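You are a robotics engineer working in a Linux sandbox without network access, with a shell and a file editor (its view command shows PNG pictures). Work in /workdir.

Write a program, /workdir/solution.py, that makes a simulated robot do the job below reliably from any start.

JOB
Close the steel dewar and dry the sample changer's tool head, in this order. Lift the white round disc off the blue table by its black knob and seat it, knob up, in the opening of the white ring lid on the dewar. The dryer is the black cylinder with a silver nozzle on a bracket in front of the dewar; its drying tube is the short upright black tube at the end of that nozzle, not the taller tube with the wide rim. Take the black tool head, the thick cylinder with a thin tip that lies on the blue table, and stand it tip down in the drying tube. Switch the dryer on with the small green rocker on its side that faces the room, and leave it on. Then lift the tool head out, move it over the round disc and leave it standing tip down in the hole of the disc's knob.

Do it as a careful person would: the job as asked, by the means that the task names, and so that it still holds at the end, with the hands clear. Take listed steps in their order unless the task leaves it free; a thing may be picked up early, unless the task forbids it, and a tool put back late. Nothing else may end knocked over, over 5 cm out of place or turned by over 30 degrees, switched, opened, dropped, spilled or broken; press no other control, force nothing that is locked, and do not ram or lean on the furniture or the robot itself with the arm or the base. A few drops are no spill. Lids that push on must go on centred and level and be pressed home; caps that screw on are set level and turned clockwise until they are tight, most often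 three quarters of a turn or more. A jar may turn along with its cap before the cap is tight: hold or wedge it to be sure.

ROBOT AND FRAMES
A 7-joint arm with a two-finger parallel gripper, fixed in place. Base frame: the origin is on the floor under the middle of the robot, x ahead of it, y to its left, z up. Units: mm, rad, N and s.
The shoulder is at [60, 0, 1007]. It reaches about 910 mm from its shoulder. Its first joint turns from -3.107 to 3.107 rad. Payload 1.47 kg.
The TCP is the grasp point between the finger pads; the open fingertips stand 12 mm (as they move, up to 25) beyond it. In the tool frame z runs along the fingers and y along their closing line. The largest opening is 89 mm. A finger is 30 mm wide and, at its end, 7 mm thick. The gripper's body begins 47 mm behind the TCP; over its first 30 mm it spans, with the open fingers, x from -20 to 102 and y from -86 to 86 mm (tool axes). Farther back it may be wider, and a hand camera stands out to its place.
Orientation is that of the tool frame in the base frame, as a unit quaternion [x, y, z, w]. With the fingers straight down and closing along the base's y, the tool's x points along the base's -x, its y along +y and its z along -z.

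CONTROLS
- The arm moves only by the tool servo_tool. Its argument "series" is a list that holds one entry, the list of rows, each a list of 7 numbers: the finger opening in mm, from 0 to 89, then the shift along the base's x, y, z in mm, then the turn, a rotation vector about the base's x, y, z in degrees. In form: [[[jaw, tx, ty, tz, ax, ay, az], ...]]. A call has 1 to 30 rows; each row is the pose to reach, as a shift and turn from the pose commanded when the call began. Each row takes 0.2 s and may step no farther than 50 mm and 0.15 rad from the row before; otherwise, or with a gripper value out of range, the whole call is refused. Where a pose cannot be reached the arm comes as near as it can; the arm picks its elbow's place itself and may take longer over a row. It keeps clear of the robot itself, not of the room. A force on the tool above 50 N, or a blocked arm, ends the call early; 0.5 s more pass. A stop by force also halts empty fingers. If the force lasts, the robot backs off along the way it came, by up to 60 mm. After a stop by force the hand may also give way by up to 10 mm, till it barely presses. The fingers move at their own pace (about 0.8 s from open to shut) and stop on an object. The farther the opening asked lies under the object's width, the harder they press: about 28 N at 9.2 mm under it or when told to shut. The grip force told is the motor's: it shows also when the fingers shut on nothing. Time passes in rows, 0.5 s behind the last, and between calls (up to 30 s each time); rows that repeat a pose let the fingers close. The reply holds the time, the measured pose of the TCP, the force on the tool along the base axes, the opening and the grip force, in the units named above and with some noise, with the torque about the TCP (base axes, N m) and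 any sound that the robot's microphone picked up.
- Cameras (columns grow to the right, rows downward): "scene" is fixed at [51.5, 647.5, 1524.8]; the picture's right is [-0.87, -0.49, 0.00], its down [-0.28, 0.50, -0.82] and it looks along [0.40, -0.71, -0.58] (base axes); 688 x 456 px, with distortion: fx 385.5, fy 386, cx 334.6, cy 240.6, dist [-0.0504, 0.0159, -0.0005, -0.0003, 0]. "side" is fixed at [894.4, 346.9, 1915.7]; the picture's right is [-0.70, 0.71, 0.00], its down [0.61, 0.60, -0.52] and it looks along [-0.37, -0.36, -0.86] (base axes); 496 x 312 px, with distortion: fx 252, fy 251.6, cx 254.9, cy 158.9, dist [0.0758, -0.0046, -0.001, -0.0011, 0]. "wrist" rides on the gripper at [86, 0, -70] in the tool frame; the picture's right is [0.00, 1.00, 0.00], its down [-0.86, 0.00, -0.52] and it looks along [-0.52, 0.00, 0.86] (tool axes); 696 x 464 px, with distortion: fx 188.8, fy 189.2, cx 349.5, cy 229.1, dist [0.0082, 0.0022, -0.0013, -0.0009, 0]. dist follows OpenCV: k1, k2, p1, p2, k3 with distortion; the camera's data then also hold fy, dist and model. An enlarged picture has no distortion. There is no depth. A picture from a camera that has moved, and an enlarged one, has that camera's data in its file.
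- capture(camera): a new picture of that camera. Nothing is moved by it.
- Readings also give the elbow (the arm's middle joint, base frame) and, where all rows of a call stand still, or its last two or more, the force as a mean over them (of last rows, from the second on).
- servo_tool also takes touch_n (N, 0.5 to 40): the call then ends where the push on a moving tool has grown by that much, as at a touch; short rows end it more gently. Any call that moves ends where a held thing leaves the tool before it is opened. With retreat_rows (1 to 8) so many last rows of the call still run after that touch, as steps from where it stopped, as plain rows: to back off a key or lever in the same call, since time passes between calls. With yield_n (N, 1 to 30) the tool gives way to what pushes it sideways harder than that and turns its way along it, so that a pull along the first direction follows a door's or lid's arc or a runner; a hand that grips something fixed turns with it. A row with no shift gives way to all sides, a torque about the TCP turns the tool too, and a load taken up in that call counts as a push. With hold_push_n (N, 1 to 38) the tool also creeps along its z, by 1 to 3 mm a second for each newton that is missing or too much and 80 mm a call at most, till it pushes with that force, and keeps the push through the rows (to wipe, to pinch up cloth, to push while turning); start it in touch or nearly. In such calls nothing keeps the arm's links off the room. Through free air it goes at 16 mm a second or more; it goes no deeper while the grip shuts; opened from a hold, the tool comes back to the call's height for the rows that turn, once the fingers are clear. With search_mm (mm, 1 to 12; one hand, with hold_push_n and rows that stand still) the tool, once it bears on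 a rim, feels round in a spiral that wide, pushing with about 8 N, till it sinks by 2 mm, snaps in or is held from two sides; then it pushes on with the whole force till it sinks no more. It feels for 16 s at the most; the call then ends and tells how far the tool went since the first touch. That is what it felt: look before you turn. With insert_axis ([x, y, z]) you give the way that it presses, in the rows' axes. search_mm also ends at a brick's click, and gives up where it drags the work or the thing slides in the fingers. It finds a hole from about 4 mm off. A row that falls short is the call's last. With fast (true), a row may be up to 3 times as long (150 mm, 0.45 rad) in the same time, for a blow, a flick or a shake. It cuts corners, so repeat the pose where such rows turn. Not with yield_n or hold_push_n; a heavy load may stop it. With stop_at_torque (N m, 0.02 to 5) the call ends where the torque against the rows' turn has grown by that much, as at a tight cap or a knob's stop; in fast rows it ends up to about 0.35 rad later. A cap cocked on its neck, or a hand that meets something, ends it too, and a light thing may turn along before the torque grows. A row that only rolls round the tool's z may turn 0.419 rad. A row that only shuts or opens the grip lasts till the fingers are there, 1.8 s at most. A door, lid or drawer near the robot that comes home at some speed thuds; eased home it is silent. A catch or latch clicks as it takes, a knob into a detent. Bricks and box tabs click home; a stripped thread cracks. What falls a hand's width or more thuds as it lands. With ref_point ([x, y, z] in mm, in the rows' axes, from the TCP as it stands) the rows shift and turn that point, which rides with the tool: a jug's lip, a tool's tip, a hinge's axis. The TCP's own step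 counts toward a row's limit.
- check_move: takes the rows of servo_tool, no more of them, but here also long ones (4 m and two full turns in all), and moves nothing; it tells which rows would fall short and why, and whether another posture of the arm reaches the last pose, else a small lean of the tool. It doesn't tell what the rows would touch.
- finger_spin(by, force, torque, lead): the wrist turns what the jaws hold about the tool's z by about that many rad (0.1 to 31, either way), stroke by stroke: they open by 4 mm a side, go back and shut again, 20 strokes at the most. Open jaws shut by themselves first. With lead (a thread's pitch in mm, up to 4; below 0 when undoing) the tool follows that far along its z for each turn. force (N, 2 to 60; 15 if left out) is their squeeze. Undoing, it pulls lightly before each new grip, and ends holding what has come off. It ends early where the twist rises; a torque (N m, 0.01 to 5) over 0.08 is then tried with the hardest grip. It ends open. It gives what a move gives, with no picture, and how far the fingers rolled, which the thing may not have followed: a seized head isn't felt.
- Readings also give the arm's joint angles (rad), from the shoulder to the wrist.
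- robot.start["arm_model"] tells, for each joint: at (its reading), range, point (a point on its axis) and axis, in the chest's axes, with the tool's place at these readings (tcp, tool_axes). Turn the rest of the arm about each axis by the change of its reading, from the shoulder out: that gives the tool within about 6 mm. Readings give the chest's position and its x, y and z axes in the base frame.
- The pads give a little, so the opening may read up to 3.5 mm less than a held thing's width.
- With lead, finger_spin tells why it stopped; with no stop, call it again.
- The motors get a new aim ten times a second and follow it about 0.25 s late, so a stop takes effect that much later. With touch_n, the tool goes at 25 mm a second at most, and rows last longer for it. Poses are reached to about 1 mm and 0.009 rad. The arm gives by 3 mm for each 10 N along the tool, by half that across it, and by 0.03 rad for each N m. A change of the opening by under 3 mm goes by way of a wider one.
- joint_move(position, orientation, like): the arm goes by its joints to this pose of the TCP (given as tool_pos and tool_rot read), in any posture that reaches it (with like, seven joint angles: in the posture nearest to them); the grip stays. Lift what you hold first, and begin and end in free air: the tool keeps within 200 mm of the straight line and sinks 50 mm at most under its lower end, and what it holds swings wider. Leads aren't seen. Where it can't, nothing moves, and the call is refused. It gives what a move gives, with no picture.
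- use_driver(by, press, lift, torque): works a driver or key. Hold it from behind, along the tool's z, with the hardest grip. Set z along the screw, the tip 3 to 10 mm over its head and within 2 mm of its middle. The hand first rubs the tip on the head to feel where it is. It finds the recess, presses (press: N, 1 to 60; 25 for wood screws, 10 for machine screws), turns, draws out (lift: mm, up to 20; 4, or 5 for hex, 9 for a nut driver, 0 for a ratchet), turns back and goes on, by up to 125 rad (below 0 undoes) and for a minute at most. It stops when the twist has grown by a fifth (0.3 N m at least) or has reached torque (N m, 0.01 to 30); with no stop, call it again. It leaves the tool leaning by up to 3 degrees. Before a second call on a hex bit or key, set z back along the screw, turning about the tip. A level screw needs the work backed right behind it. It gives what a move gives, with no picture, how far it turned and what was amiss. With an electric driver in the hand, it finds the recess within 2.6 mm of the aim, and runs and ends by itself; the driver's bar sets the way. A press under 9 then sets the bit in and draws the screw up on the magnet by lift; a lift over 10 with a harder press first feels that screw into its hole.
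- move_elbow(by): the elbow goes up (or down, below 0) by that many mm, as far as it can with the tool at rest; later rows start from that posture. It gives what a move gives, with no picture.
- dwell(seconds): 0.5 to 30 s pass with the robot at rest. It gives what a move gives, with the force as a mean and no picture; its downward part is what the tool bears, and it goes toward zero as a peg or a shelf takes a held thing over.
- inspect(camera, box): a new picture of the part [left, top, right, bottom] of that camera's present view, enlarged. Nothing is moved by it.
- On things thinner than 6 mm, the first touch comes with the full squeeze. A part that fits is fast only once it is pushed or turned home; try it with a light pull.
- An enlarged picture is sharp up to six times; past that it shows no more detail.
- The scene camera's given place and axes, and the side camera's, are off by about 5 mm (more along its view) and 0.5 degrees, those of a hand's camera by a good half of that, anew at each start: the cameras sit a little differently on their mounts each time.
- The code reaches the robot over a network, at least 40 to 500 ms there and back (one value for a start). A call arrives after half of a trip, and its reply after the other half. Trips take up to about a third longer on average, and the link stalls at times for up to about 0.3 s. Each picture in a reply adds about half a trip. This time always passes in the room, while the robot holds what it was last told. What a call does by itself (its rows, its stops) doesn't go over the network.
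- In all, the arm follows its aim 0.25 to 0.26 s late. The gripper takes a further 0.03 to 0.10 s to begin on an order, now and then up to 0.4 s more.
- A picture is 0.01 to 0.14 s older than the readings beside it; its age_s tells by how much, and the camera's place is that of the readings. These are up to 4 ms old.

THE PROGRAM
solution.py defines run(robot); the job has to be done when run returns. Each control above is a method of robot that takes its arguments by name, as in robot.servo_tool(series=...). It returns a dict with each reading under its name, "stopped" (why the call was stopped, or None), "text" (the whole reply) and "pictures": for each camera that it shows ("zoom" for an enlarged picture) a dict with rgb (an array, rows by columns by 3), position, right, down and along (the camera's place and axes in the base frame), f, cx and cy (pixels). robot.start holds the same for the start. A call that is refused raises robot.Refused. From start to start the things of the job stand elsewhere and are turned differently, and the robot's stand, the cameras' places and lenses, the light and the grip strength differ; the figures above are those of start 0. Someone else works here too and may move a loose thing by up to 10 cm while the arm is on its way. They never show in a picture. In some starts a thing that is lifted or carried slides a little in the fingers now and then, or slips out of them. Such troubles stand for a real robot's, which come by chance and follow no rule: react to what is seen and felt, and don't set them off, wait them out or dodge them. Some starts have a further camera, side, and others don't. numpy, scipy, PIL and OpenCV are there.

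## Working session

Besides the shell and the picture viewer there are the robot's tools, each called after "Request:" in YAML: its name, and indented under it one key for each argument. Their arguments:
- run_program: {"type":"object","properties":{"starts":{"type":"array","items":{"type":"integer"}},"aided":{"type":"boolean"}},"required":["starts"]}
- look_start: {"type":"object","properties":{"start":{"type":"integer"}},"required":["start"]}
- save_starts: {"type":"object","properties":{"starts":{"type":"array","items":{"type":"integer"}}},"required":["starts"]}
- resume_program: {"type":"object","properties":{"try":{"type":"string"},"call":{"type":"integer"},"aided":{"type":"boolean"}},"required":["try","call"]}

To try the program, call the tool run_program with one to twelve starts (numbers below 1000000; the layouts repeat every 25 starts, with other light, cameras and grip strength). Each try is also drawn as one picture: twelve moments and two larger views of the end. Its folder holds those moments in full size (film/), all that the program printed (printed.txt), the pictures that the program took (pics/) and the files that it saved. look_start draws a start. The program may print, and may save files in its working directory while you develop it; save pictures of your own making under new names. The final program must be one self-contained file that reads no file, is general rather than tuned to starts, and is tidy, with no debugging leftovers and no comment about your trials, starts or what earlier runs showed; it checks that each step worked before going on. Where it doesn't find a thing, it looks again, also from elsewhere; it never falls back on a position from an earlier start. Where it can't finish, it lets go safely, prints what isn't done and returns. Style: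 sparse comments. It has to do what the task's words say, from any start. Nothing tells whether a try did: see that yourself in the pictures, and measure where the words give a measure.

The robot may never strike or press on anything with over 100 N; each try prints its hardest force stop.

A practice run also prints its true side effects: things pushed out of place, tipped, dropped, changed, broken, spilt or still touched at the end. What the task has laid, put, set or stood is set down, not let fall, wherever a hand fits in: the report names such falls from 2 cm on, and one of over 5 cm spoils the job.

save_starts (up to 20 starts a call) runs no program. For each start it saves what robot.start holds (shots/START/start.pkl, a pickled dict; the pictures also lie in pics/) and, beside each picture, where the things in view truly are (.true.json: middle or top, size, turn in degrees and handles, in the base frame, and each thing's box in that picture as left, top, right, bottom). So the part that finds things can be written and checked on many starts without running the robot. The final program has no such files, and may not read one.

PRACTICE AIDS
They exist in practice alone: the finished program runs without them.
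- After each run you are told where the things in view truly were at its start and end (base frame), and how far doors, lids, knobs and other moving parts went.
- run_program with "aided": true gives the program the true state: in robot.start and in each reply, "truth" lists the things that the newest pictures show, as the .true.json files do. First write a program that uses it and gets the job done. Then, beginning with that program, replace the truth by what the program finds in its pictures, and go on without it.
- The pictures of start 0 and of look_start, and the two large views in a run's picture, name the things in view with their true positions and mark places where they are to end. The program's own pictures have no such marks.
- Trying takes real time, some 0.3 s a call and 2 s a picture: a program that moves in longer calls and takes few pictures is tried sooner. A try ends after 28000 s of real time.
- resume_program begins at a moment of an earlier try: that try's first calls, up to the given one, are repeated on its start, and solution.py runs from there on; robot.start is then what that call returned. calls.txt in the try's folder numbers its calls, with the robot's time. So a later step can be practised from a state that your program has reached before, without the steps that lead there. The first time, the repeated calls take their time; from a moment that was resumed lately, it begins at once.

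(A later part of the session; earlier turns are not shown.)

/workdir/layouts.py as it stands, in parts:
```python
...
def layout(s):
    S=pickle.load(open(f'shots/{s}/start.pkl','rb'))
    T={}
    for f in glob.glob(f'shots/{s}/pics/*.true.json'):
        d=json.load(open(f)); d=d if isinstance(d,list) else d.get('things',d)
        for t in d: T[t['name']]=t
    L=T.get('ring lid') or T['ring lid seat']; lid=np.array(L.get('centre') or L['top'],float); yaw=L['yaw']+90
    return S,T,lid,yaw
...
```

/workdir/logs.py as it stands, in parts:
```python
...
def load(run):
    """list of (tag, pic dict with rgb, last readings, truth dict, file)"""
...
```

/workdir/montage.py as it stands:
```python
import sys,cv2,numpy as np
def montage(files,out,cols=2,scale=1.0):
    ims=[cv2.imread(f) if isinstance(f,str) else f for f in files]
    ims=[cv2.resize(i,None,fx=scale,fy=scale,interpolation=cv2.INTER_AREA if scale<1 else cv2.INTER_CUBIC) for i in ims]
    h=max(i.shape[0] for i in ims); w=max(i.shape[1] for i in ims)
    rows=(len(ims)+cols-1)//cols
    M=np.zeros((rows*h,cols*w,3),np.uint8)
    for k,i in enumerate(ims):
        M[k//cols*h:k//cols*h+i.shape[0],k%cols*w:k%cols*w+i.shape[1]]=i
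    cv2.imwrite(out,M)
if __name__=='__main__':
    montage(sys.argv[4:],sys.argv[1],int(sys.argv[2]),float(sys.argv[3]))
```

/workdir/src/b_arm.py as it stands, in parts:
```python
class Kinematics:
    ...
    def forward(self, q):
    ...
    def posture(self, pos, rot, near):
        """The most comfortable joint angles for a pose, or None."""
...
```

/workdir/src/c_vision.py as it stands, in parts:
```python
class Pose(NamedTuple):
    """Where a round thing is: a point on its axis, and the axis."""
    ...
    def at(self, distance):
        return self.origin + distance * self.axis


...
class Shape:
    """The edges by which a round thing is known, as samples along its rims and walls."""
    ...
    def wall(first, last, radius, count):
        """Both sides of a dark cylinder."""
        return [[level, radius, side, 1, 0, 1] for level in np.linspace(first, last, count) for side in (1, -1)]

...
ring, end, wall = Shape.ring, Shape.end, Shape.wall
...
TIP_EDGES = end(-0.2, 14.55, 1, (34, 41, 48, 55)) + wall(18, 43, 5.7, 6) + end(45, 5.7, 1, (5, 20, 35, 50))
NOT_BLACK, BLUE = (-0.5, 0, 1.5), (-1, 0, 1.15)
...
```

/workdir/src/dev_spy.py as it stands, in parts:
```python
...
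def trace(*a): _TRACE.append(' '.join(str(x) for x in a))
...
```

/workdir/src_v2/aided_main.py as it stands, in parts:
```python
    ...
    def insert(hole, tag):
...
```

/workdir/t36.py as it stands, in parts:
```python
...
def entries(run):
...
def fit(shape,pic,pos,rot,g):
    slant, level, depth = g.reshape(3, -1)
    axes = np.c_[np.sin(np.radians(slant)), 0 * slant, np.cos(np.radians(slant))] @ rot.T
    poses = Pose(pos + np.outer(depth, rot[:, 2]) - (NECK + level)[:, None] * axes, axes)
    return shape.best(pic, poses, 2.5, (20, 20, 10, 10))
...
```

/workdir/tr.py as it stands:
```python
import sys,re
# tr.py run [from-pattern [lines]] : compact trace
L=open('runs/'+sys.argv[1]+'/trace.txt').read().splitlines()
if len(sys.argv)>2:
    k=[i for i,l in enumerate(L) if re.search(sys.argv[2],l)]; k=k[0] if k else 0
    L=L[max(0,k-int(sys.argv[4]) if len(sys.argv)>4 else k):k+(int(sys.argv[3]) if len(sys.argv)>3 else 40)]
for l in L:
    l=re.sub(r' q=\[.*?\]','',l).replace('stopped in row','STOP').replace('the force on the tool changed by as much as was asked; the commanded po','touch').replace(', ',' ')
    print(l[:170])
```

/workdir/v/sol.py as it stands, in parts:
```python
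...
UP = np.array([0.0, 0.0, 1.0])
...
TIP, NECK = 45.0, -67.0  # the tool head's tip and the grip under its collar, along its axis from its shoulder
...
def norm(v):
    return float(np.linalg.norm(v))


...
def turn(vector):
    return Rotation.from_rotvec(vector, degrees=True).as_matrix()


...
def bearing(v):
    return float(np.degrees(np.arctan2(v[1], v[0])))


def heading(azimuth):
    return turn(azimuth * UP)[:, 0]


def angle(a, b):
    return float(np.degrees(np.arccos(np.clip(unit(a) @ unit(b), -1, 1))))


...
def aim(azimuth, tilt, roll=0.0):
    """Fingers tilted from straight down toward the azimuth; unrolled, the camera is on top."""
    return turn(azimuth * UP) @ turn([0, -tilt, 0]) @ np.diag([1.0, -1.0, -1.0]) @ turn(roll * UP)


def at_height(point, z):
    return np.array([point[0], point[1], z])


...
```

Request:
run_program:
  starts: [13,14,16,17,20,21]
  aided: true

```text
start 13: the program ran to its end; ended at 72 s after 34 calls; force stops 0; side effects: right lamp tipped; right lamp was pushed out of place; picture: runs/047_start13/film.png
truly, at the start (base frame, mm): round disc middle [605.0, 170.0, 815.0], turned -171.0 degrees; ring lid seat top [629.0, -218.0, 1008.0], turned -90.0 degrees; tool head middle [602.0, 422.0, 825.0], turned -90.0 degrees; drying tube top [385.0, -604.0, 882.0], turned -90.0 degrees; disc port top [605.0, 170.0, 786.0], turned -171.0 degrees; ring lid middle [629.0, -218.0, 1005.0], turned -90.0 degrees
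truly, at the end (base frame, mm): round disc middle [702.0, 169.0, 815.0], turned 71.0 degrees; ring lid seat top [629.0, -218.0, 1008.0], turned -90.0 degrees; tool head middle [602.0, 422.0, 825.0], turned -90.0 degrees; drying tube top [385.0, -604.0, 882.0], turned -90.0 degrees; disc port top [702.0, 169.0, 845.0], turned 71.0 degrees; ring lid middle [629.0, -218.0, 1005.0], turned -90.0 degrees; yellow cable tag middle [631.0, -48.0, 825.0], turned to 0.0 degrees (shut -70.0, open 70.0); small spot lamp middle [848.0, -16.0, 943.0], turned -90.0 degrees; spot lamp lead middle [799.0, 9.0, 883.0]; right mirror knob middle [945.0, 46.0, 1033.0], turned to 40.0 degrees (shut -150.0, open 150.0); x-ray lamp middle [820.0, 206.0, 885.0], turned -90.0 degrees; blue sample puck middle [665.0, -284.0, 862.0], turned -90.0 degrees; goniometer turntable middle [997.0, -124.0, 994.0], turned to 0.0 degrees (shut -16.0, open 16.0); lamp lead middle [865.0, 108.0, 806.0]; left shutter lamp middle [848.0, 276.0, 885.0], turned -96.0 degrees; left mirror knob middle [940.0, 262.0, 1039.0], turned to 0.0 degrees (shut -150.0, open 150.0)
truly, parts that move: yellow cable tag turns from -70 (shut) to 70 (open) degrees: 0 at the start, 0 to 0 on the way, 0 at the end; dryer switch turns from 12 (shut) to -12 (open) degrees: 12 at the start, 12 to 12 on the way, 12 at the end; right mirror knob turns from -150 (shut) to 150 (open) degrees: 40 at the start, 40 to 40 on the way, 40 at the end; left mirror knob turns from -150 (shut) to 150 (open) degrees: 0 at the start, 0 to 0 on the way, 0 at the end; cream cable tag turns from -70 (shut) to 70 (open) degrees: -0 at the start, -0 to -0 on the way, -0 at the end; goniometer turntable turns from -16 (shut) to 16 (open) degrees: 0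 at the start, 0 to 0 on the way, 0 at the end
released at 265 -> v 382 u 97 z 815 tilt 180

start 14: the program ran to its end; ended at 142 s after 79 calls; force stops 0; side effects: disc was dropped, not set down; picture: runs/047_start14/film.png
truly, at the start (base frame, mm): round disc middle [244.0, 559.0, 815.0], turned 22.0 degrees; ring lid seat top [528.0, 291.0, 1008.0], turned -45.0 degrees; tool head middle [56.0, 724.0, 825.0], turned -45.0 degrees; drying tube top [628.0, -154.0, 882.0], turned -45.0 degrees; disc port top [244.0, 559.0, 786.0], turned 22.0 degrees; ring lid middle [528.0, 291.0, 1005.0], turned -45.0 degrees
truly, at the end (base frame, mm): round disc middle [210.0, 642.0, 815.0], turned 135.0 degrees; ring lid seat top [528.0, 291.0, 1008.0], turned -45.0 degrees; tool head middle [56.0, 724.0, 825.0], turned -45.0 degrees; drying tube top [628.0, -154.0, 882.0], turned -45.0 degrees; disc port top [210.0, 642.0, 845.0], turned 135.0 degrees; ring lid middle [528.0, 291.0, 1005.0], turned -45.0 degrees; small spot lamp middle [540.0, 589.0, 943.0], turned -45.0 degrees; spot lamp lead middle [488.0, 571.0, 883.0]; blue sample puck middle [600.0, 269.0, 862.0], turned -45.0 degrees; right shutter lamp middle [407.0, 652.0, 885.0], turned -45.0 degrees; right mirror knob middle [565.0, 701.0, 1033.0], turned to 40.0 degrees (shut -150.0, open 150.0); x-ray lamp middle [363.0, 717.0, 885.0], turned -45.0 degrees; goniometer turntable middle [721.0, 618.0, 994.0], turned to 0.0 degrees (shut -16.0, open 16.0); lamp lead middle [458.0, 689.0, 809.0]
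truly, parts that move: dryer switch turns from 12 (shut) to -12 (open) degrees: 12 at the start, 12 to 12 on the way, 12 at the end; right mirror knob turns from -150 (shut) to 150 (open) degrees: 40 at the start, 40 to 40 on the way, 40 at the end; cream cable tag turns from -70 (shut) to 70 (open) degrees: -0 at the start, -0 to -0 on the way, -0 at the end; yellow cable tag turns from -70 (shut) to 70 (open) degrees: 0 at the start, 0 to 0 on the way, 0 at the end; left mirror knob turns from -150 (shut) to 150 (open) degrees: 0 at the start, 0 to 0 on the way, 0 at the end; goniometer turntable turns from -16 (shut) to 16 (open) degrees: 0 at the start, 0 to 0 on the way, 0 at the end
released at 285 -> v 337 u -2 z 815 tilt 0
released at 305 -> v 335 u 34 z 815 tilt 0
released at 205 -> v 473 u 37 z 815 tilt 180

start 16: the program ran to its end; ended at 79 s after 34 calls; force stops 0; side effects: disc was dropped, not set down; picture: runs/047_start16/film.png
truly, at the start (base frame, mm): round disc middle [266.0, 649.0, 815.0], turned 132.0 degrees; ring lid seat top [528.0, 362.0, 1008.0], turned -45.0 degrees; tool head middle [56.0, 795.0, 825.0], turned -45.0 degrees; drying tube top [628.0, -84.0, 882.0], turned -45.0 degrees; disc port top [266.0, 649.0, 786.0], turned 132.0 degrees; ring lid middle [528.0, 362.0, 1005.0], turned -45.0 degrees
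truly, at the end (base frame, mm): round disc middle [263.0, 678.0, 815.0], turned -60.0 degrees; ring lid seat top [528.0, 362.0, 1008.0], turned -45.0 degrees; tool head middle [56.0, 795.0, 825.0], turned -45.0 degrees; drying tube top [628.0, -84.0, 882.0], turned -45.0 degrees; disc port top [263.0, 678.0, 845.0], turned -60.0 degrees; ring lid middle [528.0, 362.0, 1005.0], turned -45.0 degrees; small spot lamp middle [540.0, 660.0, 943.0], turned -45.0 degrees; spot lamp lead middle [487.0, 642.0, 883.0]; right shutter lamp middle [406.0, 723.0, 885.0], turned -45.0 degrees; right mirror knob middle [564.0, 772.0, 1033.0], turned to 40.0 degrees (shut -150.0, open 150.0); x-ray lamp middle [363.0, 787.0, 885.0], turned -45.0 degrees; blue sample puck middle [600.0, 340.0, 862.0], turned -45.0 degrees; goniometer turntable middle [721.0, 689.0, 994.0], turned to 0.0 degrees (shut -16.0, open 16.0); lamp lead middle [458.0, 759.0, 809.0]; left shutter lamp middle [336.0, 869.0, 885.0], turned -45.0 degrees; left mirror knob middle [408.0, 921.0, 1039.0], turned to 0.0 degrees (shut -150.0, open 150.0)
truly, parts that move: dryer switch turns from 12 (shut) to -12 (open) degrees: 12 at the start, 12 to 12 on the way, 12 at the end; right mirror knob turns from -150 (shut) to 150 (open) degrees: 40 at the start, 40 to 40 on the way, 40 at the end; left mirror knob turns from -150 (shut) to 150 (open) degrees: 0 at the start, 0 to 0 on the way, 0 at the end; yellow cable tag turns from -70 (shut) to 70 (open) degrees: 0 at the start, 0 to 0 on the way, 0 at the end; goniometer turntable turns from -16 (shut) to 16 (open) degrees: 0 at the start, 0 to 0 on the way, 0 at the end
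released at 245 -> v 413 u 17 z 815 tilt 180

start 17: the program ran to its end; ended at 138 s after 72 calls; force stops 0; side effects: disc was dropped, not set down; picture: runs/047_start17/film.png
truly, at the start (base frame, mm): round disc middle [641.0, 151.0, 815.0], turned -13.0 degrees; ring lid seat top [629.0, -168.0, 1008.0], turned -90.0 degrees; tool head middle [602.0, 472.0, 825.0], turned -90.0 degrees; drying tube top [385.0, -554.0, 882.0], turned -90.0 degrees; disc port top [641.0, 151.0, 786.0], turned -13.0 degrees; ring lid middle [629.0, -168.0, 1005.0], turned -90.0 degrees
truly, at the end (base frame, mm): round disc middle [639.0, 191.0, 815.0], turned 35.0 degrees; ring lid seat top [629.0, -168.0, 1008.0], turned -90.0 degrees; tool head middle [602.0, 472.0, 825.0], turned -90.0 degrees; drying tube top [385.0, -554.0, 882.0], turned -90.0 degrees; disc port top [639.0, 191.0, 845.0], turned 35.0 degrees; ring lid middle [629.0, -168.0, 1005.0], turned -90.0 degrees; small spot lamp middle [848.0, 34.0, 943.0], turned -90.0 degrees; cream cable tag middle [618.0, -4.0, 834.0], turned to -0.0 degrees (shut -70.0, open 70.0); yellow cable tag middle [631.0, 2.0, 825.0], turned to 0.0 degrees (shut -70.0, open 70.0); spot lamp lead middle [799.0, 59.0, 883.0]; right shutter lamp middle [799.0, 174.0, 885.0], turned -90.0 degrees; right mirror knob middle [945.0, 96.0, 1033.0], turned to 40.0 degrees (shut -150.0, open 150.0); blue sample puck middle [665.0, -234.0, 862.0], turned -90.0 degrees; x-ray lamp middle [814.0, 250.0, 885.0], turned -90.0 degrees; goniometer turntable middle [997.0, -74.0, 994.0], turned to 0.0 degrees (shut -16.0, open 16.0); lamp lead middle [861.0, 163.0, 809.0]
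truly, parts that move: cream cable tag turns from -70 (shut) to 70 (open) degrees: -0 at the start, -0 to -0 on the way, -0 at the end; yellow cable tag turns from -70 (shut) to 70 (open) degrees: 0 at the start, 0 to 0 on the way, 0 at the end; dryer switch turns from 12 (shut) to -12 (open) degrees: 12 at the start, 12 to 12 on the way, 12 at the end; right mirror knob turns from -150 (shut) to 150 (open) degrees: 40 at the start, 40 to 40 on the way, 40 at the end; left mirror knob turns from -150 (shut) to 150 (open) degrees: 0 at the start, 0 to 0 on the way, 0 at the end; goniometer turntable turns from -16 (shut) to 16 (open) degrees: 0 at the start, 0 to 0 on the way, 0 at the end
take disc: the knob is not between the fingers
released at 285 -> v 318 u 30 z 815 tilt 0
released at 225 -> v 359 u -4 z 815 tilt 180

start 20: the program ran to its end; ended at 77 s after 34 calls; force stops 0; side effects: none; picture: runs/047_start20/film.png
truly, at the start (base frame, mm): round disc middle [395.0, 528.0, 815.0], turned -51.0 degrees; ring lid seat top [599.0, 291.0, 1008.0], turned -45.0 degrees; tool head middle [127.0, 725.0, 825.0], turned -45.0 degrees; drying tube top [699.0, -154.0, 882.0], turned -45.0 degrees; disc port top [395.0, 528.0, 786.0], turned -51.0 degrees; ring lid middle [599.0, 291.0, 1005.0], turned -45.0 degrees
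truly, at the end (base frame, mm): round disc middle [328.0, 584.0, 815.0], turned 1.0 degrees; ring lid seat top [599.0, 291.0, 1008.0], turned -45.0 degrees; tool head middle [127.0, 725.0, 825.0], turned -45.0 degrees; drying tube top [699.0, -154.0, 882.0], turned -45.0 degrees; disc port top [328.0, 584.0, 845.0], turned 1.0 degrees; ring lid middle [599.0, 291.0, 1005.0], turned -45.0 degrees; small spot lamp middle [611.0, 589.0, 943.0], turned -45.0 degrees; spot lamp lead middle [558.0, 572.0, 883.0]; yellow cable tag middle [482.0, 413.0, 826.0], turned to 8.5 degrees (shut -70.0, open 70.0); right shutter lamp middle [477.0, 652.0, 885.0], turned -45.0 degrees; right mirror knob middle [635.0, 701.0, 1033.0], turned to 40.0 degrees (shut -150.0, open 150.0); blue sample puck middle [671.0, 270.0, 862.0], turned -45.0 degrees; x-ray lamp middle [434.0, 717.0, 885.0], turned -45.0 degrees; goniometer turntable middle [792.0, 618.0, 994.0], turned to 0.0 degrees (shut -16.0, open 16.0); lamp lead middle [528.0, 689.0, 809.0]; lamp lead middle [496.0, 729.0, 809.0]
truly, parts that move: yellow cable tag turns from -70 (shut) to 70 (open) degrees: 0 at the start, 0 to 8.5 on the way, 8.5 at the end; dryer switch turns from 12 (shut) to -12 (open) degrees: 12 at the start, 12 to 12 on the way, 12 at the end; right mirror knob turns from -150 (shut) to 150 (open) degrees: 40 at the start, 40 to 40 on the way, 40 at the end; left mirror knob turns from -150 (shut) to 150 (open) degrees: 0 at the start, 0 to 0 on the way, 0 at the end; cream cable tag turns from -70 (shut) to 70 (open) degrees: -0 at the start, -0 to -0 on the way, -0 at the end; goniometer turntable turns from -16 (shut) to 16 (open) degrees: 0 at the start, 0 to 0 on the way, 0 at the end
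released at 225 -> v 399 u -15 z 815 tilt 180

start 21: the program ran to its end; ended at 128 s after 73 calls; force stops 0; side effects: disc was dropped, not set down; picture: runs/047_start21/film.png
truly, at the start (base frame, mm): round disc middle [642.0, 160.0, 815.0], turned 176.0 degrees; ring lid seat top [629.0, -218.0, 1008.0], turned -90.0 degrees; tool head middle [602.0, 422.0, 825.0], turned -90.0 degrees; drying tube top [385.0, -604.0, 882.0], turned -90.0 degrees; dryer switch middle [347.0, -448.0, 863.0], turned to 12.0 degrees (shut 12.0, open -12.0); disc port top [642.0, 160.0, 786.0], turned 176.0 degrees
truly, at the end (base frame, mm): round disc middle [671.0, 280.0, 815.0], turned 163.0 degrees; ring lid seat top [629.0, -218.0, 1008.0], turned -90.0 degrees; tool head middle [602.0, 422.0, 825.0], turned -90.0 degrees; drying tube top [385.0, -604.0, 882.0], turned -90.0 degrees; disc port top [671.0, 280.0, 845.0], turned 163.0 degrees; ring lid middle [629.0, -218.0, 1005.0], turned -90.0 degrees; small spot lamp middle [848.0, -16.0, 943.0], turned -90.0 degrees; spot lamp lead middle [799.0, 9.0, 883.0]; yellow cable tag middle [631.0, -48.0, 825.0], turned to 0.0 degrees (shut -70.0, open 70.0); right shutter lamp middle [799.0, 124.0, 885.0], turned -90.0 degrees; right mirror knob middle [945.0, 46.0, 1033.0], turned to 40.0 degrees (shut -150.0, open 150.0); blue sample puck middle [665.0, -284.0, 862.0], turned -90.0 degrees; x-ray lamp middle [814.0, 200.0, 885.0], turned -90.0 degrees; goniometer turntable middle [997.0, -124.0, 994.0], turned to 0.0 degrees (shut -16.0, open 16.0); lamp lead middle [861.0, 113.0, 809.0]; left shutter lamp middle [852.0, 277.0, 885.0], turned -90.0 degrees
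truly, parts that move: dryer switch turns from 12 (shut) to -12 (open) degrees: 12 at the start, 12 to 12 on the way, 12 at the end; yellow cable tag turns from -70 (shut) to 70 (open) degrees: 0 at the start, 0 to 0 on the way, 0 at the end; right mirror knob turns from -150 (shut) to 150 (open) degrees: 40 at the start, 40 to 40 on the way, 40 at the end; left mirror knob turns from -150 (shut) to 150 (open) degrees: 0 at the start, 0 to 0 on the way, 0 at the end; cream cable tag turns from -70 (shut) to 70 (open) degrees: -0 at the start, -0 to -0 on the way, -0 at the end; goniometer turntable turns from -16 (shut) to 16 (open) degrees: 0 at the start, 0 to 0 on the way, 0 at the end
take disc: the knob is not between the fingers
released at 305 -> v 305 u 4 z 819 tilt 1
released at 245 -> v 499 u 25 z 815 tilt 180
```

```bash
cd /workdir && python3 tr.py 046_start15 '^#127' 48 0 | grep -v "BEST held_tool q=0.[0-5]" | cut -c1-150; cat > pick.py <<'EOF'
# pick.py RUN N... : the pictures of these traced calls as v/pN.png
import sys,pickle,cv2
L=pickle.load(open('runs/'+sys.argv[1]+'/log.pkl','rb'))
T=[l for l in open('runs/'+sys.argv[1]+'/trace.txt') if l.startswith('#') and 'REFUSED' not in l]
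idx={int(l[1:].split()[0]):i+1 for i,l in enumerate(T)}
for n in sys.argv[2:]:
    e=L[idx[int(n)]]
    for k,p in e['pics'].items(): cv2.imwrite('v/p%s.png'%n,cv2.imdecode(p['png'],1)[...,::-1])
EOF
python3 pick.py 046_start15 114 117 120 127 && python3 montage.py v/m.png 2 1.0 v/p114.png v/p117.png v/p120.png v/p127.png
```

```text
#127 inspect held_tool | round disc [490.0 256.0 1023.0] t0 y-139.0 | tool head [565.0 -197.0 1053.0] t5 y71.0
      BEST held_tool q=0.74 [564.2 -194.1 1005.1] tilt 7.2 az -47
      BEST held_tool q=0.60 [564.4 -194.1 1003.9] tilt 8.4 az -44
#128 servo t=307 p=[625.9 -182.6 1081.2] F=[-0.8 0.3 -4.5] o=26.7  
#129 dwell t=308 p=[625.7 -182.7 1081.3] F=[-0.2 0.3 -4.2] o=26.7  
#130 inspect held_tool | round disc [490.0 256.0 1023.0] t0 y-139.0 | tool head [597.0 -190.0 1050.0] t3 y71.0
      BEST held_tool q=0.60 [588.9 -186.5 1002.3] tilt 7.1 az -155
      BEST held_tool q=0.60 [589.4 -186.7 1002.0] tilt 6.0 az -143
      BEST held_tool q=0.62 [614.1 -185.3 1005.6] tilt 3.1 az -51
!! stand_tool after call 130: the tool head is not seen in the fingers
>> recover
#131 dwell t=312 p=[625.7 -182.7 1081.3] F=[0.9 0.6 -5.0] o=26.7  
>> stand_tool
>> insert_tool
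#132 joint t=314 p=[624.5 -183.9 1096.2] F=[-0.1 0.6 -3.0] o=26.7  
#133 joint t=317 p=[625.5 -182.6 1200.0] F=[-0.2 0.9 -4.0] o=26.5  
#134 joint t=319 p=[591.7 -189.9 1199.6] F=[-0.6 0.4 -4.1] o=26.5  
#135 joint t=322 p=[592.5 -190.0 1087.7] F=[1.0 0.1 -4.0] o=26.5  
#136 dwell t=324 p=[592.3 -189.8 1087.3] F=[0.5 -0.4 -5.6] o=26.5  
#137 inspect held_tool | round disc [490.0 256.0 1023.0] t0 y-139.0 | tool head [566.0 -197.0 1054.0] t5 y71.0
      BEST held_tool q=0.66 [566.0 -193.8 1005.2] tilt 5.6 az -47
      BEST held_tool q=0.63 [560.2 -190.8 1007.1] tilt 3.9 az -178
#138 servo t=328 p=[626.7 -184.0 1081.6] F=[0.1 0.1 -4.4] o=26.5  
#139 dwell t=330 p=[626.7 -183.9 1081.6] F=[0.0 -0.1 -4.6] o=26.5  
#140 inspect held_tool | round disc [490.0 256.0 1023.0] t0 y-139.0 | tool head [598.0 -191.0 1050.0] t3 y72.0
      BEST held_tool q=0.69 [589.8 -187.0 1001.6] tilt 2.0 az -102
      BEST held_tool q=0.68 [614.9 -185.0 1005.0] tilt 6.2 az -10
      BEST held_tool q=0.68 [613.1 -185.1 1005.0] tilt 4.1 az -13
#141 servo t=334 p=[630.1 -184.7 1060.8] F=[-0.8 0.0 -5.0] o=26.5  
#142 servo t=338 p=[629.3 -184.5 1016.3] F=[0.1 0.2 -4.5] o=26.5  
#143 servo t=340 p=[629.1 -184.7 1017.2] F=[0.4 -1.0 -1.9] o=88.7  
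#144 dwell t=342 p=[629.0 -184.6 1017.1] F=[0.4 0.1 -1.0] o=88.7  
#145 servo t=344 p=[564.2 -184.7 1017.1] F=[1.2 -0.3 -4.3] o=88.7  
#146 servo t=345 p=[525.3 -140.0 1060.7] F=[-0.6 -0.3 -3.4] o=88.7  
#147 inspect standing_tool | round disc [490.0 256.0 1023.0] t0 y-139.0 | tool head [476.0 -139.0 1031.0] t35 y77.0
      BEST standing_tool q=0.28 [598.1 -198.0 923.9] tilt 5.7 az -40
!! stand_tool after call 147: the tool head does not stand in the hole
>> recover
#148 dwell t=348 p=[525.7 -140.2 1060.6] F=[0.1 0.6 -4.7] o=88.7  
#149 servo t=349 p=[525.7 -140.2 1060.6] F=[-0.3 0.2 -4.0] o=88.7  
#150 servo t=352 p=[478.5 -140.5 1077.0] F=[0.1 0.2 -4.1] o=88.7  
>> stand_tool
```

View /workdir/v/m.png

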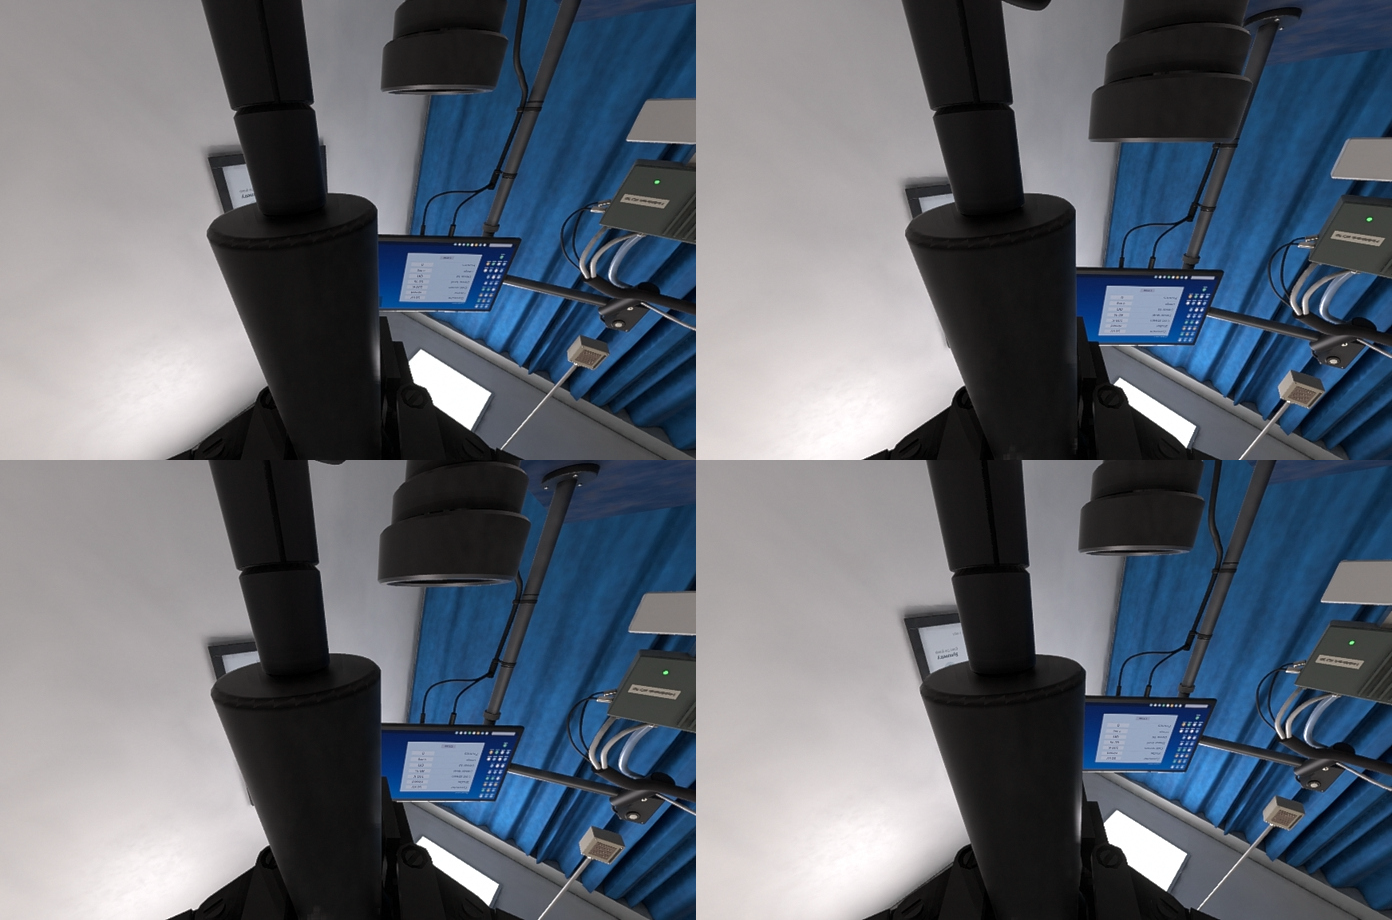

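```bash
cd /workdir && cat > t40.py <<'EOF'
from t36 import *
E=[e for r in ('runs/045_start15','runs/046_start3','runs/046_start15','runs/045_start13') for e in entries(r) if e[3] and ((np.array(e[3]['centre'])-e[1])@e[2])[2]<-15]
for r2 in (4.6,4.9,5.2,5.5):
  sh=Shape(wall(-45,-5,14.55,12),TIP_EDGES,wall(4,12,r2,4),tone=NOT_BLACK)
  out=[]
  for pic,pos,rot,t in E:
    c=(np.array(t['centre'])-pos)@rot
    best=(None,0)
    for lean in (-8,0,8):
      for sl in (88,96):
        ax=rot@turn([0,0,lean])@np.array([np.sin(np.radians(sl)),0,np.cos(np.radians(sl))])
        p,q,_=sh.fit([pic],Pose(pos+rot@[c[0],c[1],c[2]+2]+47*ax,ax),(20,20,10,10),3.5)
        if q>best[1]: best=(p,q)
    p,q=best; out.append('%.2f'%q)
    if r2==5.2:
        a=p.axis@rot; print(np.round(c),'fit',np.round((p.at(-47)-pos)@rot),'q %.2f slant %.0f lean %.0f'%(q,angle(p.axis,rot[:,2]),bearing(a)),'y at x=0: %.1f'%(((p.at(-78)-pos)@rot)[1]))
  print(r2,*out)
EOF
python3 t40.py
```

```text
4.6 0.76 0.76 0.78 0.76 0.76 0.76 0.82 0.82 0.80 0.80 0.75 0.80 0.75 0.76 0.76 0.79
4.9 0.78 0.71 0.76 0.83 0.78 0.83 0.82 0.86 0.93 0.82 0.75 0.84 0.77 0.76 0.76 0.79
[ 29.   1. -25.] fit [ 28.   0. -20.] q 0.93 slant 96 lean 0 y at x=0: 0.0
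[ 40.  -1. -37.] fit [ 40.   0. -33.] q 0.74 slant 98 lean -1 y at x=0: 0.6
[ 32.  -1. -21.] fit [ 31.   1. -19.] q 0.85 slant 79 lean -0 y at x=0: 0.7
[ 32.  -0. -22.] fit [ 32.   0. -19.] q 0.89 slant 80 lean 0 y at x=0: 0.4
[ 32.  -0. -22.] fit [ 32.   1. -19.] q 0.93 slant 80 lean -0 y at x=0: 0.9
[ 31.  -1. -22.] fit [ 32.   0. -19.] q 0.87 slant 80 lean 0 y at x=0: 0.3
[ 31.  -8. -30.] fit [ 32.  -5. -29.] q 1.00 slant 94 lean -4 y at x=0: -2.9
[ 32.  -9. -30.] fit [ 32.  -5. -29.] q 0.95 slant 94 lean -4 y at x=0: -2.6
[ 32.  -8. -30.] fit [ 32.  -5. -28.] q 1.00 slant 95 lean -3 y at x=0: -2.7
[ 31.  -7. -29.] fit [ 31.  -3. -28.] q 0.98 slant 94 lean -3 y at x=0: -2.0
[ 31.  -7. -29.] fit [ 31.  -4. -27.] q 0.91 slant 95 lean -2 y at x=0: -2.6
[ 31.  -7. -29.] fit [ 31.  -3. -28.] q 0.89 slant 94 lean -2 y at x=0: -1.6
[ 32.  -7. -29.] fit [ 32.  -3. -28.] q 0.77 slant 92 lean -2 y at x=0: -1.4
[ 41.  -1. -18.] fit [ 41.   0. -14.] q 0.95 slant 98 lean 0 y at x=0: 0.0
[ 41.  -1. -18.] fit [ 42.  -0. -15.] q 0.93 slant 97 lean -0 y at x=0: -0.3
[ 40.  -1. -18.] fit [ 42.  -0. -14.] q 0.93 slant 99 lean -0 y at x=0: 0.1
5.2 0.93 0.74 0.85 0.89 0.93 0.87 1.00 0.95 1.00 0.98 0.91 0.89 0.77 0.95 0.93 0.93
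5.5 0.93 0.83 0.93 0.93 0.93 0.93 1.00 1.00 0.98 0.98 0.95 1.00 0.93 0.95 0.95 0.98
```

```bash
cd /workdir && cat > t41.py <<'EOF'
from t36 import *
import time
from multiprocessing import Pool
E=[(r[5:],)+e for r in sorted(glob.glob('runs/04[56]*')) for e in entries(r) if e[3]]
sh=Shape(wall(-45,-5,14.55,12),wall(4,12,5.4,3),TIP_EDGES,tone=NOT_BLACK)
def one(a):
    name,pic,pos,rot,t=a
    c=(np.array(t['centre'])-pos)@rot
    s='%s %s'%(name,np.round(c))
    for ss,ls,ds in ((2,3,2.5),(3,4,3)):
        fits=[];t0=time.time()
        for deepest in (-40,-22,-4,14):
            slant,level,depth,side=np.mgrid[40:104:ss,-24:10:ls,deepest:deepest+18:ds,-4:5:4].reshape(4,-1)
            axes=np.c_[np.sin(np.radians(slant)),0*slant,np.cos(np.radians(slant))]@rot.T
            fits.append(sh.best(pic,Pose(pos+np.c_[0*side,side,depth]@rot.T-(NECK+level)[:,None]*axes,axes),2.5,(20,20,10,10)))
        p,q=max(fits,key=lambda f:f[1]); e=(p.at(-47)-pos)@rot
        s+=' | q %.2f err %.1f sl %.0f tip %s'%(q,norm(e-c),angle(p.axis,rot[:,2]),np.round((p.at(30)-pos)@rot))
    return s+' %.1fs'%(time.time()-t0)
with Pool(4) as P: print('\n'.join(P.map(one,E)))
EOF
OMP_NUM_THREADS=1 python3 t41.py | cut -c1-150
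```

```text
045_start13 [18. -1. 11.] | q 0.98 err 4.0 sl 70 tip [91.  0. 40.] | q 0.98 err 3.9 sl 70 tip [91.  0. 41.] 3.9s
045_start13 [19. -1. 10.] | q 0.95 err 3.4 sl 69 tip [90. -0. 40.] | q 0.95 err 3.5 sl 69 tip [90. -0. 40.] 3.2s
045_start13 [ 41.  -1. -18.] | q 0.94 err 3.6 sl 98 tip [118.   0. -25.] | q 0.96 err 3.9 sl 98 tip [118.   0. -26.] 3.7s
045_start13 [ 41.  -1. -18.] | q 0.94 err 3.5 sl 97 tip [118.  -0. -24.] | q 0.96 err 3.6 sl 97 tip [118.  -0. -25.] 4.7s
045_start13 [ 40.  -1. -18.] | q 0.96 err 4.4 sl 98 tip [118.  -0. -25.] | q 0.96 err 4.3 sl 98 tip [118.  -0. -25.] 4.1s
045_start15 [18. -1. 31.] | q 0.98 err 5.7 sl 67 tip [87.  5. 65.] | q 0.98 err 5.7 sl 67 tip [87.  5. 65.] 4.1s
045_start15 [20. -1.  9.] | q 0.98 err 3.8 sl 70 tip [91. -1. 39.] | q 0.98 err 3.8 sl 70 tip [91. -1. 39.] 4.1s
045_start15 [20. -1.  9.] | q 0.93 err 3.4 sl 71 tip [91.  0. 37.] | q 0.93 err 3.5 sl 71 tip [91.  0. 37.] 4.4s
045_start15 [29. -1. -6.] | q 0.96 err 4.7 sl 92 tip [106.  -0.  -4.] | q 0.96 err 4.6 sl 92 tip [106.  -0.  -4.] 4.0s
045_start15 [ 29.   1. -25.] | q 0.98 err 3.8 sl 93 tip [105.  -0. -25.] | q 0.98 err 3.9 sl 93 tip [105.  -0. -25.] 3.9s
045_start15 [ 40.  -1. -37.] | q 0.81 err 4.4 sl 99 tip [116.  -0. -44.] | q 0.74 err 4.3 sl 92 tip [113.  -1. -38.] 4.4s
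046_start0 [19. -1. 11.] | q 0.98 err 3.8 sl 70 tip [91. -0. 41.] | q 0.98 err 3.8 sl 70 tip [91. -0. 41.] 3.9s
046_start0 [20. -1. 11.] | q 0.97 err 2.1 sl 69 tip [91.  0. 40.] | q 0.97 err 2.1 sl 69 tip [91.  0. 40.] 4.3s
046_start0 [20. -1. 10.] | q 0.97 err 2.5 sl 69 tip [91. -0. 40.] | q 0.97 err 2.4 sl 69 tip [91. -0. 39.] 3.4s
046_start0 [19. -1.  4.] | q 0.95 err 3.9 sl 71 tip [91.  1. 33.] | q 0.91 err 4.1 sl 71 tip [91.  1. 33.] 4.6s
046_start0 [19. -1.  4.] | q 0.90 err 3.7 sl 71 tip [91.  1. 33.] | q 0.90 err 3.8 sl 71 tip [91.  1. 33.] 3.5s
046_start10 [18. -1.  9.] | q 0.97 err 4.9 sl 70 tip [91. -1. 40.] | q 0.97 err 4.8 sl 70 tip [91. -1. 40.] 3.4s
046_start10 [18. -1. 10.] | q 0.95 err 2.9 sl 73 tip [91.  0. 35.] | q 0.95 err 3.0 sl 73 tip [91.  0. 35.] 2.5s
046_start10 [21. -1. 11.] | q 1.00 err 2.7 sl 71 tip [93.  0. 38.] | q 0.98 err 2.7 sl 71 tip [93.  0. 38.] 2.8s
046_start10 [20. -1.  4.] | q 0.86 err 5.3 sl 72 tip [92.  0. 33.] | q 0.86 err 5.2 sl 72 tip [92.  0. 33.] 4.3s
046_start10 [21. -1.  4.] | q 0.86 err 3.6 sl 71 tip [92.  0. 32.] | q 0.86 err 3.4 sl 71 tip [92.  0. 32.] 4.3s
046_start15 [12. -0. 27.] | q 0.97 err 4.9 sl 66 tip [81. -2. 63.] | q 0.97 err 4.8 sl 66 tip [81. -2. 63.] 4.3s
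046_start15 [20.  0.  9.] | q 0.98 err 4.2 sl 70 tip [91. -1. 39.] | q 0.98 err 4.2 sl 70 tip [91. -1. 39.] 4.4s
046_start15 [19. -3. 12.] | q 0.98 err 3.1 sl 68 tip [91. -0. 41.] | q 0.98 err 3.2 sl 68 tip [91. -0. 41.] 4.6s
046_start15 [ 31.  -8. -30.] | q 0.67 err 8.9 sl 95 tip [107.  -7. -28.] | q 0.67 err 3.7 sl 105 tip [106.  -2. -47.] 3.2s
046_start15 [ 32.  -9. -30.] | q 1.00 err 4.2 sl 95 tip [108. -10. -34.] | q 1.00 err 4.3 sl 94 tip [108. -10. -34.] 4.6s
046_start15 [ 32.  -8. -30.] | q 0.98 err 3.7 sl 95 tip [108.  -9. -35.] | q 1.00 err 3.7 sl 95 tip [108.  -9. -35.] 3.7s
046_start15 [ 31.  -7. -29.] | q 0.98 err 4.0 sl 94 tip [108.  -7. -33.] | q 0.98 err 3.9 sl 94 tip [108.  -7. -33.] 3.9s
046_start15 [ 31.  -7. -29.] | q 0.95 err 3.9 sl 93 tip [108.  -7. -32.] | q 0.95 err 3.9 sl 93 tip [108.  -7. -32.] 3.3s
046_start15 [ 31.  -7. -29.] | q 0.98 err 4.3 sl 94 tip [108.  -6. -33.] | q 1.00 err 4.4 sl 94 tip [108.  -6. -33.] 1.7s
046_start15 [ 32.  -7. -29.] | q 0.93 err 4.4 sl 93 tip [108.  -6. -32.] | q 0.95 err 4.3 sl 93 tip [108.  -6. -32.] 3.2s
046_start18 [19. -2. 12.] | q 0.98 err 4.0 sl 68 tip [89. -0. 44.] | q 0.98 err 4.0 sl 68 tip [89. -0. 44.] 5.0s
046_start18 [19. -1. 12.] | q 0.91 err 1.7 sl 66 tip [89.  0. 43.] | q 0.91 err 1.7 sl 66 tip [89.  0. 43.] 3.6s
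046_start18 [18. -1. 12.] | q 0.95 err 1.4 sl 66 tip [89. -0. 43.] | q 0.95 err 1.4 sl 66 tip [89. -0. 43.] 3.6s
046_start18 [20. -1.  5.] | q 0.88 err 4.5 sl 71 tip [92.  1. 33.] | q 0.90 err 3.6 sl 71 tip [92.  1. 33.] 1.7s
046_start18 [20. -0.  5.] | q 0.95 err 2.5 sl 70 tip [92.  1. 33.] | q 0.95 err 2.5 sl 70 tip [92.  1. 33.] 4.1s
046_start19 [19. -1. 11.] | q 0.98 err 4.2 sl 70 tip [91. -1. 41.] | q 0.98 err 4.2 sl 70 tip [91. -1. 41.] 3.3s
046_start19 [25. -1.  8.] | q 0.98 err 2.9 sl 71 tip [98.  0. 35.] | q 0.98 err 3.0 sl 71 tip [98.  0. 35.] 4.1s
046_start19 [26. -1.  8.] | q 0.84 err 1.8 sl 70 tip [98.  0. 33.] | q 0.84 err 1.8 sl 70 tip [98.  0. 34.] 3.7s
046_start19 [20. -0.  4.] | q 0.90 err 2.6 sl 70 tip [92.  1. 32.] | q 0.90 err 2.6 sl 70 tip [92.  1. 32.] 4.2s
046_start19 [21. -1.  4.] | q 0.88 err 3.3 sl 70 tip [92.  1. 32.] | q 0.88 err 3.5 sl 71 tip [92.  1. 32.] 1.4s
046_start3 [20. -1.  9.] | q 0.97 err 4.3 sl 70 tip [92.  0. 39.] | q 0.97 err 4.3 sl 70 tip [92.  0. 39.] 3.4s
046_start3 [ 32.  -1. -21.] | q 0.98 err 3.3 sl 81 tip [108.   1.  -6.] | q 0.95 err 2.7 sl 79 tip [107.   0.  -4.] 1.3s
046_start3 [ 32.  -0. -22.] | q 0.95 err 2.9 sl 80 tip [107.   0.  -5.] | q 0.95 err 3.0 sl 80 tip [107.   0.  -5.] 3.6s
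046_start3 [ 32.  -0. -22.] | q 0.98 err 3.8 sl 81 tip [108.   1.  -6.] | q 0.98 err 3.8 sl 81 tip [108.   1.  -7.] 1.7s
046_start3 [ 31.  -1. -22.] | q 0.95 err 3.7 sl 81 tip [109.   0.  -6.] | q 0.93 err 2.2 sl 78 tip [107.   0.  -4.] 4.4s
046_start3 [21. -1.  4.] | q 0.93 err 5.7 sl 71 tip [91.  0. 35.] | q 0.93 err 5.7 sl 71 tip [91.  0. 35.] 2.8s
046_start3 [21. -1.  4.] | q 0.91 err 4.1 sl 70 tip [91.  1. 34.] | q 0.91 err 4.0 sl 70 tip [91.  1. 34.] 1.5s
```

```bash
cd /workdir && cat layouts.py; cat t35.py | head -40; python3 layouts.py | head -30
```

```text
import pickle,json,glob,numpy as np
def layout(s):
    S=pickle.load(open(f'shots/{s}/start.pkl','rb'))
    T={}
    for f in glob.glob(f'shots/{s}/pics/*.true.json'):
        d=json.load(open(f)); d=d if isinstance(d,list) else d.get('things',d)
        for t in d: T[t['name']]=t
    L=T.get('ring lid') or T['ring lid seat']; lid=np.array(L.get('centre') or L['top'],float); yaw=L['yaw']+90
    return S,T,lid,yaw
if __name__=='__main__':
    for s in range(25):
        S,T,lid,yaw=layout(s); print(s,lid[:2],yaw,T.get('tool head',{}).get('centre'),np.round(S['chest position']))
import sys,numpy as np
sys.path.insert(0,'v'); from sol import *
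from layouts import layout
np.set_printoptions(precision=2,suppress=True,linewidth=220)
SIDE=float(sys.argv[1]); LEGS=eval(sys.argv[2])
for s in (0,3,4,8,15,19):
    S,T,lid,yaw=layout(s); K=Kinematics(S)
    W=lambda u,v,z: at_height(lid+turn(yaw*UP)@[u,v,0],z)
    St=lambda p: np.round(at_height(turn(-yaw*UP)@(p-lid),p[2]))
    rad=lambda p: bearing(p-K.shoulder)
    a=aim(32+yaw,83)[:,2]; g=W(-27,640,822)-20*a
    for lean in range(20):
        r=swing(-UP,aim(rad(g),lean)[:,2])@aim(32+yaw,13); q=K.posture(g+30*UP,r,np.zeros(7))
        if q is not None and q[3]>0.7: break
    g=g-6*r[:,2]; ah=r.T@a
    spot=W(10,615,g[2]+8); y=wrap(rad(spot)-10-32-yaw); first=turn(y*UP)@r; last=aim(rad(spot)+SIDE,90,90)
    pts=np.array([[105,45,-85],[105,-45,-85],[102,21,-47],[102,-21,-47],[0,86,-47],[0,-86,-47],[15,21.5,25],[15,-21.5,25],[-15,21.5,25],[-15,-21.5,25]])
    print(s)
    for i,(share,h) in enumerate(LEGS):
        r1=turn(share*turn_vector(last@first.T))@first; q1=K.posture(spot+h*UP,r1,q)
        F=[K.forward(q+(q1-q)*k) for k in np.linspace(0,1,7)]; q=q1
        if i: print('   ',q,'hand %.0f tool %.0f tilt %.0f'%(min((p+pts@r.T)[:,2].min() for p,r,_,_ in F),min(min((p+6*r[:,2]-72*r@ah)[2]-28,(p+6*r[:,2]+112*r@ah)[2]-6) for p,r,_,_ in F),angle(r1[:,2],-UP)),'mid',St(F[3][0]),'j6',St(F[-1][2][5]),'elbow',St(F[-1][2][3]))
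0 [ 679. -218.] 0.0 [652.0, 422.0, 825.0] [  -0.    0. 1007.]
1 [ 679. -168.] 0.0 [652.0, 472.0, 825.0] [  -0.    0. 1007.]
2 [528. 291.] 45.0 [56.0, 724.0, 825.0] [  -0.   -0. 1007.]
3 [493. 326.] 45.0 [21.0, 760.0, 825.0] [  -0.   -0. 1007.]
4 [528. 362.] 45.0 [56.0, 795.0, 825.0] [  -0.    0. 1007.]
5 [528. 362.] 45.0 [56.0, 795.0, 825.0] [  -0.    0. 1007.]
6 [563. 326.] 45.0 [91.0, 760.0, 825.0] [  -0.   -0. 1007.]
7 [ 629. -168.] 0.0 [602.0, 472.0, 825.0] [   0.   -0. 1007.]
8 [ 479. -318.] 0.0 [452.0, 322.0, 825.0] [  -0.   -0. 1007.]
9 [528. 291.] 45.0 [56.0, 724.0, 825.0] [  -0.    0. 1007.]
10 [ 679. -168.] 0.0 [652.0, 472.0, 825.0] [  -0.    0. 1007.]
11 [ 629. -168.] 0.0 [602.0, 472.0, 825.0] [  -0.   -0. 1007.]
12 [ 679. -218.] 0.0 [652.0, 422.0, 825.0] [  -0.    0. 1007.]
13 [ 629. -218.] 0.0 [602.0, 422.0, 825.0] [  -0.   -0. 1007.]
14 [528. 291.] 45.0 [56.0, 724.0, 825.0] [   0.   -0. 1007.]
15 [493. 255.] 45.0 [21.0, 689.0, 825.0] [  -0.   -0. 1007.]
16 [528. 362.] 45.0 [56.0, 795.0, 825.0] [   0.    0. 1007.]
17 [ 629. -168.] 0.0 [602.0, 472.0, 825.0] [  -0.   -0. 1007.]
18 [528. 362.] 45.0 [56.0, 795.0, 825.0] [   0.   -0. 1007.]
19 [ 429. -268.] 0.0 [402.0, 372.0, 825.0] [  -0.   -0. 1007.]
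20 [599. 291.] 45.0 [127.0, 725.0, 825.0] [   0.    0. 1007.]
21 [ 629. -218.] 0.0 [602.0, 422.0, 825.0] [   0.   -0. 1007.]
22 [528. 291.] 45.0 [56.0, 724.0, 825.0] [  -0.   -0. 1007.]
23 [ 679. -168.] 0.0 [652.0, 472.0, 825.0] [   0.    0. 1007.]
24 [ 629. -168.] 0.0 [602.0, 472.0, 825.0] [   0.   -0. 1007.]
```

```bash
cd /workdir && cat src/a_base.py src/b_arm.py src/c_vision.py src/d_job.py > v/sol.py && cat > t42.py <<'EOF'
import sys,numpy as np
sys.path.insert(0,'v'); from sol import *
from layouts import layout
from multiprocessing import Pool
np.set_printoptions(precision=2,suppress=True,linewidth=220)
TILT=float(sys.argv[1])
def one(a):
    s,(u,v)=a
    S,T,lid,yaw=layout(s); K=Kinematics(S)
    c=at_height(lid+turn(yaw*UP)@[u,v,0],827); rad=bearing(c-K.shoulder)
    out='%2d (%d,%d) d=%.0f rad=%.0f'%(s,u,v,norm((c-K.shoulder)[:2]),rad-yaw)
    for side in (-60,-30,0,30,60):
        az=rad+side; p=c-90*heading(az)+11*UP
        q=K.posture(p,aim(az,TILT,90),np.zeros(7)); 
        if q is None: out+=' | %3d   --              '%side; continue
        pts=K.forward(q)[2]
        out+=' | %3d q4 %.1f q6 %.1f q7 %4.1f'%(side,q[3],q[5],q[6])
    return out
if __name__=='__main__':
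    with Pool(4) as P: print('\n'.join(P.map(one,[(s,uv) for s in (19,8,15,0,4,10) for uv in ((0,360),(60,490))])))
    K=Kinematics(layout(0)[0]); print(K.low,K.high)
EOF
OMP_NUM_THREADS=1 python3 t42.py 52
```

```text
19 (0,360) d=380 rad=14 | -60 q4 2.6 q6 1.1 q7 -2.2 | -30 q4 3.0 q6 0.7 q7 -2.2 |   0 q4 3.1 q6 0.3 q7 -0.9 |  30 q4 3.0 q6 0.7 q7 -0.9 |  60 q4 2.6 q6 1.1 q7 -1.0
19 (60,490) d=483 rad=27 | -60 q4 2.3 q6 1.0 q7 -2.3 | -30 q4 2.7 q6 0.7 q7 -2.2 |   0 q4 2.8 q6 0.4 q7 -1.0 |  30 q4 2.7 q6 0.7 q7 -0.9 |  60 q4 2.3 q6 1.0 q7 -0.9
 8 (0,360) d=421 rad=6 | -60 q4 2.5 q6 1.1 q7 -2.2 | -30 q4 2.9 q6 0.7 q7 -2.2 |   0 q4 3.0 q6 0.4 q7 -1.0 |  30 q4 2.9 q6 0.7 q7 -0.9 |  60 q4 2.5 q6 1.1 q7 -1.0
 8 (60,490) d=509 rad=20 | -60 q4 2.3 q6 1.0 q7 -2.3 | -30 q4 2.6 q6 0.6 q7 -2.2 |   0 q4 2.7 q6 0.4 q7 -1.7 |  30 q4 2.6 q6 0.6 q7 -0.9 |  60 q4 2.3 q6 1.0 q7 -0.8
15 (0,360) d=540 rad=26 | -60 q4 2.2 q6 1.0 q7 -2.3 | -30 q4 2.5 q6 0.6 q7 -2.2 |   0 q4 2.6 q6 0.5 q7 -2.6 |  30 q4 2.5 q6 0.6 q7 -0.9 |  60 q4 2.2 q6 1.0 q7 -0.8
15 (60,490) d=657 rad=34 | -60 q4 1.7 q6 1.0 q7 -2.5 | -30 q4 2.1 q6 0.5 q7 -2.4 |   0 q4 2.2 q6 0.3 q7 -2.2 |  30 q4 2.1 q6 0.5 q7 -0.8 |  60 q4 1.7 q6 1.0 q7 -0.6
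 0 (0,360) d=635 rad=13 | -60 q4 1.8 q6 1.0 q7 -2.5 | -30 q4 2.2 q6 0.6 q7 -2.3 |   0 q4 2.3 q6 0.3 q7 -2.2 |  30 q4 2.2 q6 0.6 q7 -0.8 |  60 q4 1.8 q6 1.0 q7 -0.6
 0 (60,490) d=732 rad=22 | -60 q4 1.4 q6 1.1 q7 -2.7 | -30 q4 1.9 q6 0.5 q7 -2.5 |   0 q4 1.9 q6 0.2 q7 -0.8 |  30 q4 1.9 q6 0.5 q7 -0.6 |  60 q4 1.4 q6 1.0 q7 -0.4
 4 (0,360) d=652 rad=26 | -60 q4 1.7 q6 1.0 q7 -2.5 | -30 q4 2.2 q6 0.6 q7 -2.4 |   0 q4 2.2 q6 0.3 q7 -2.2 |  30 q4 2.2 q6 0.6 q7 -0.8 |  60 q4 1.7 q6 1.0 q7 -0.6
 4 (60,490) d=769 rad=33 | -60 q4 1.1 q6 1.1 q7 -2.8 | -30 q4 1.7 q6 0.5 q7 -2.7 |   0 q4 1.7 q6 0.2 q7 -0.5 |  30 q4 1.7 q6 0.5 q7 -0.5 |  60 q4 1.1 q6 1.1 q7 -0.3
10 (0,360) d=648 rad=17 | -60 q4 1.8 q6 1.0 q7 -2.5 | -30 q4 2.2 q6 0.6 q7 -2.4 |   0 q4 2.2 q6 0.3 q7 -0.9 |  30 q4 2.2 q6 0.6 q7 -0.8 |  60 q4 1.8 q6 1.0 q7 -0.6
10 (60,490) d=752 rad=25 | -60 q4 1.3 q6 1.1 q7 -2.7 | -30 q4 1.8 q6 0.5 q7 -2.6 |   0 q4 1.8 q6 0.2 q7 -0.6 |  30 q4 1.8 q6 0.5 q7 -0.5 |  60 q4 1.3 q6 1.0 q7 -0.4
[-3.05 -2.02 -3.05 -0.05 -3.05 -0.1  -3.05] [3.05 2.06 3.05 3.16 3.05 3.11 3.05]
```

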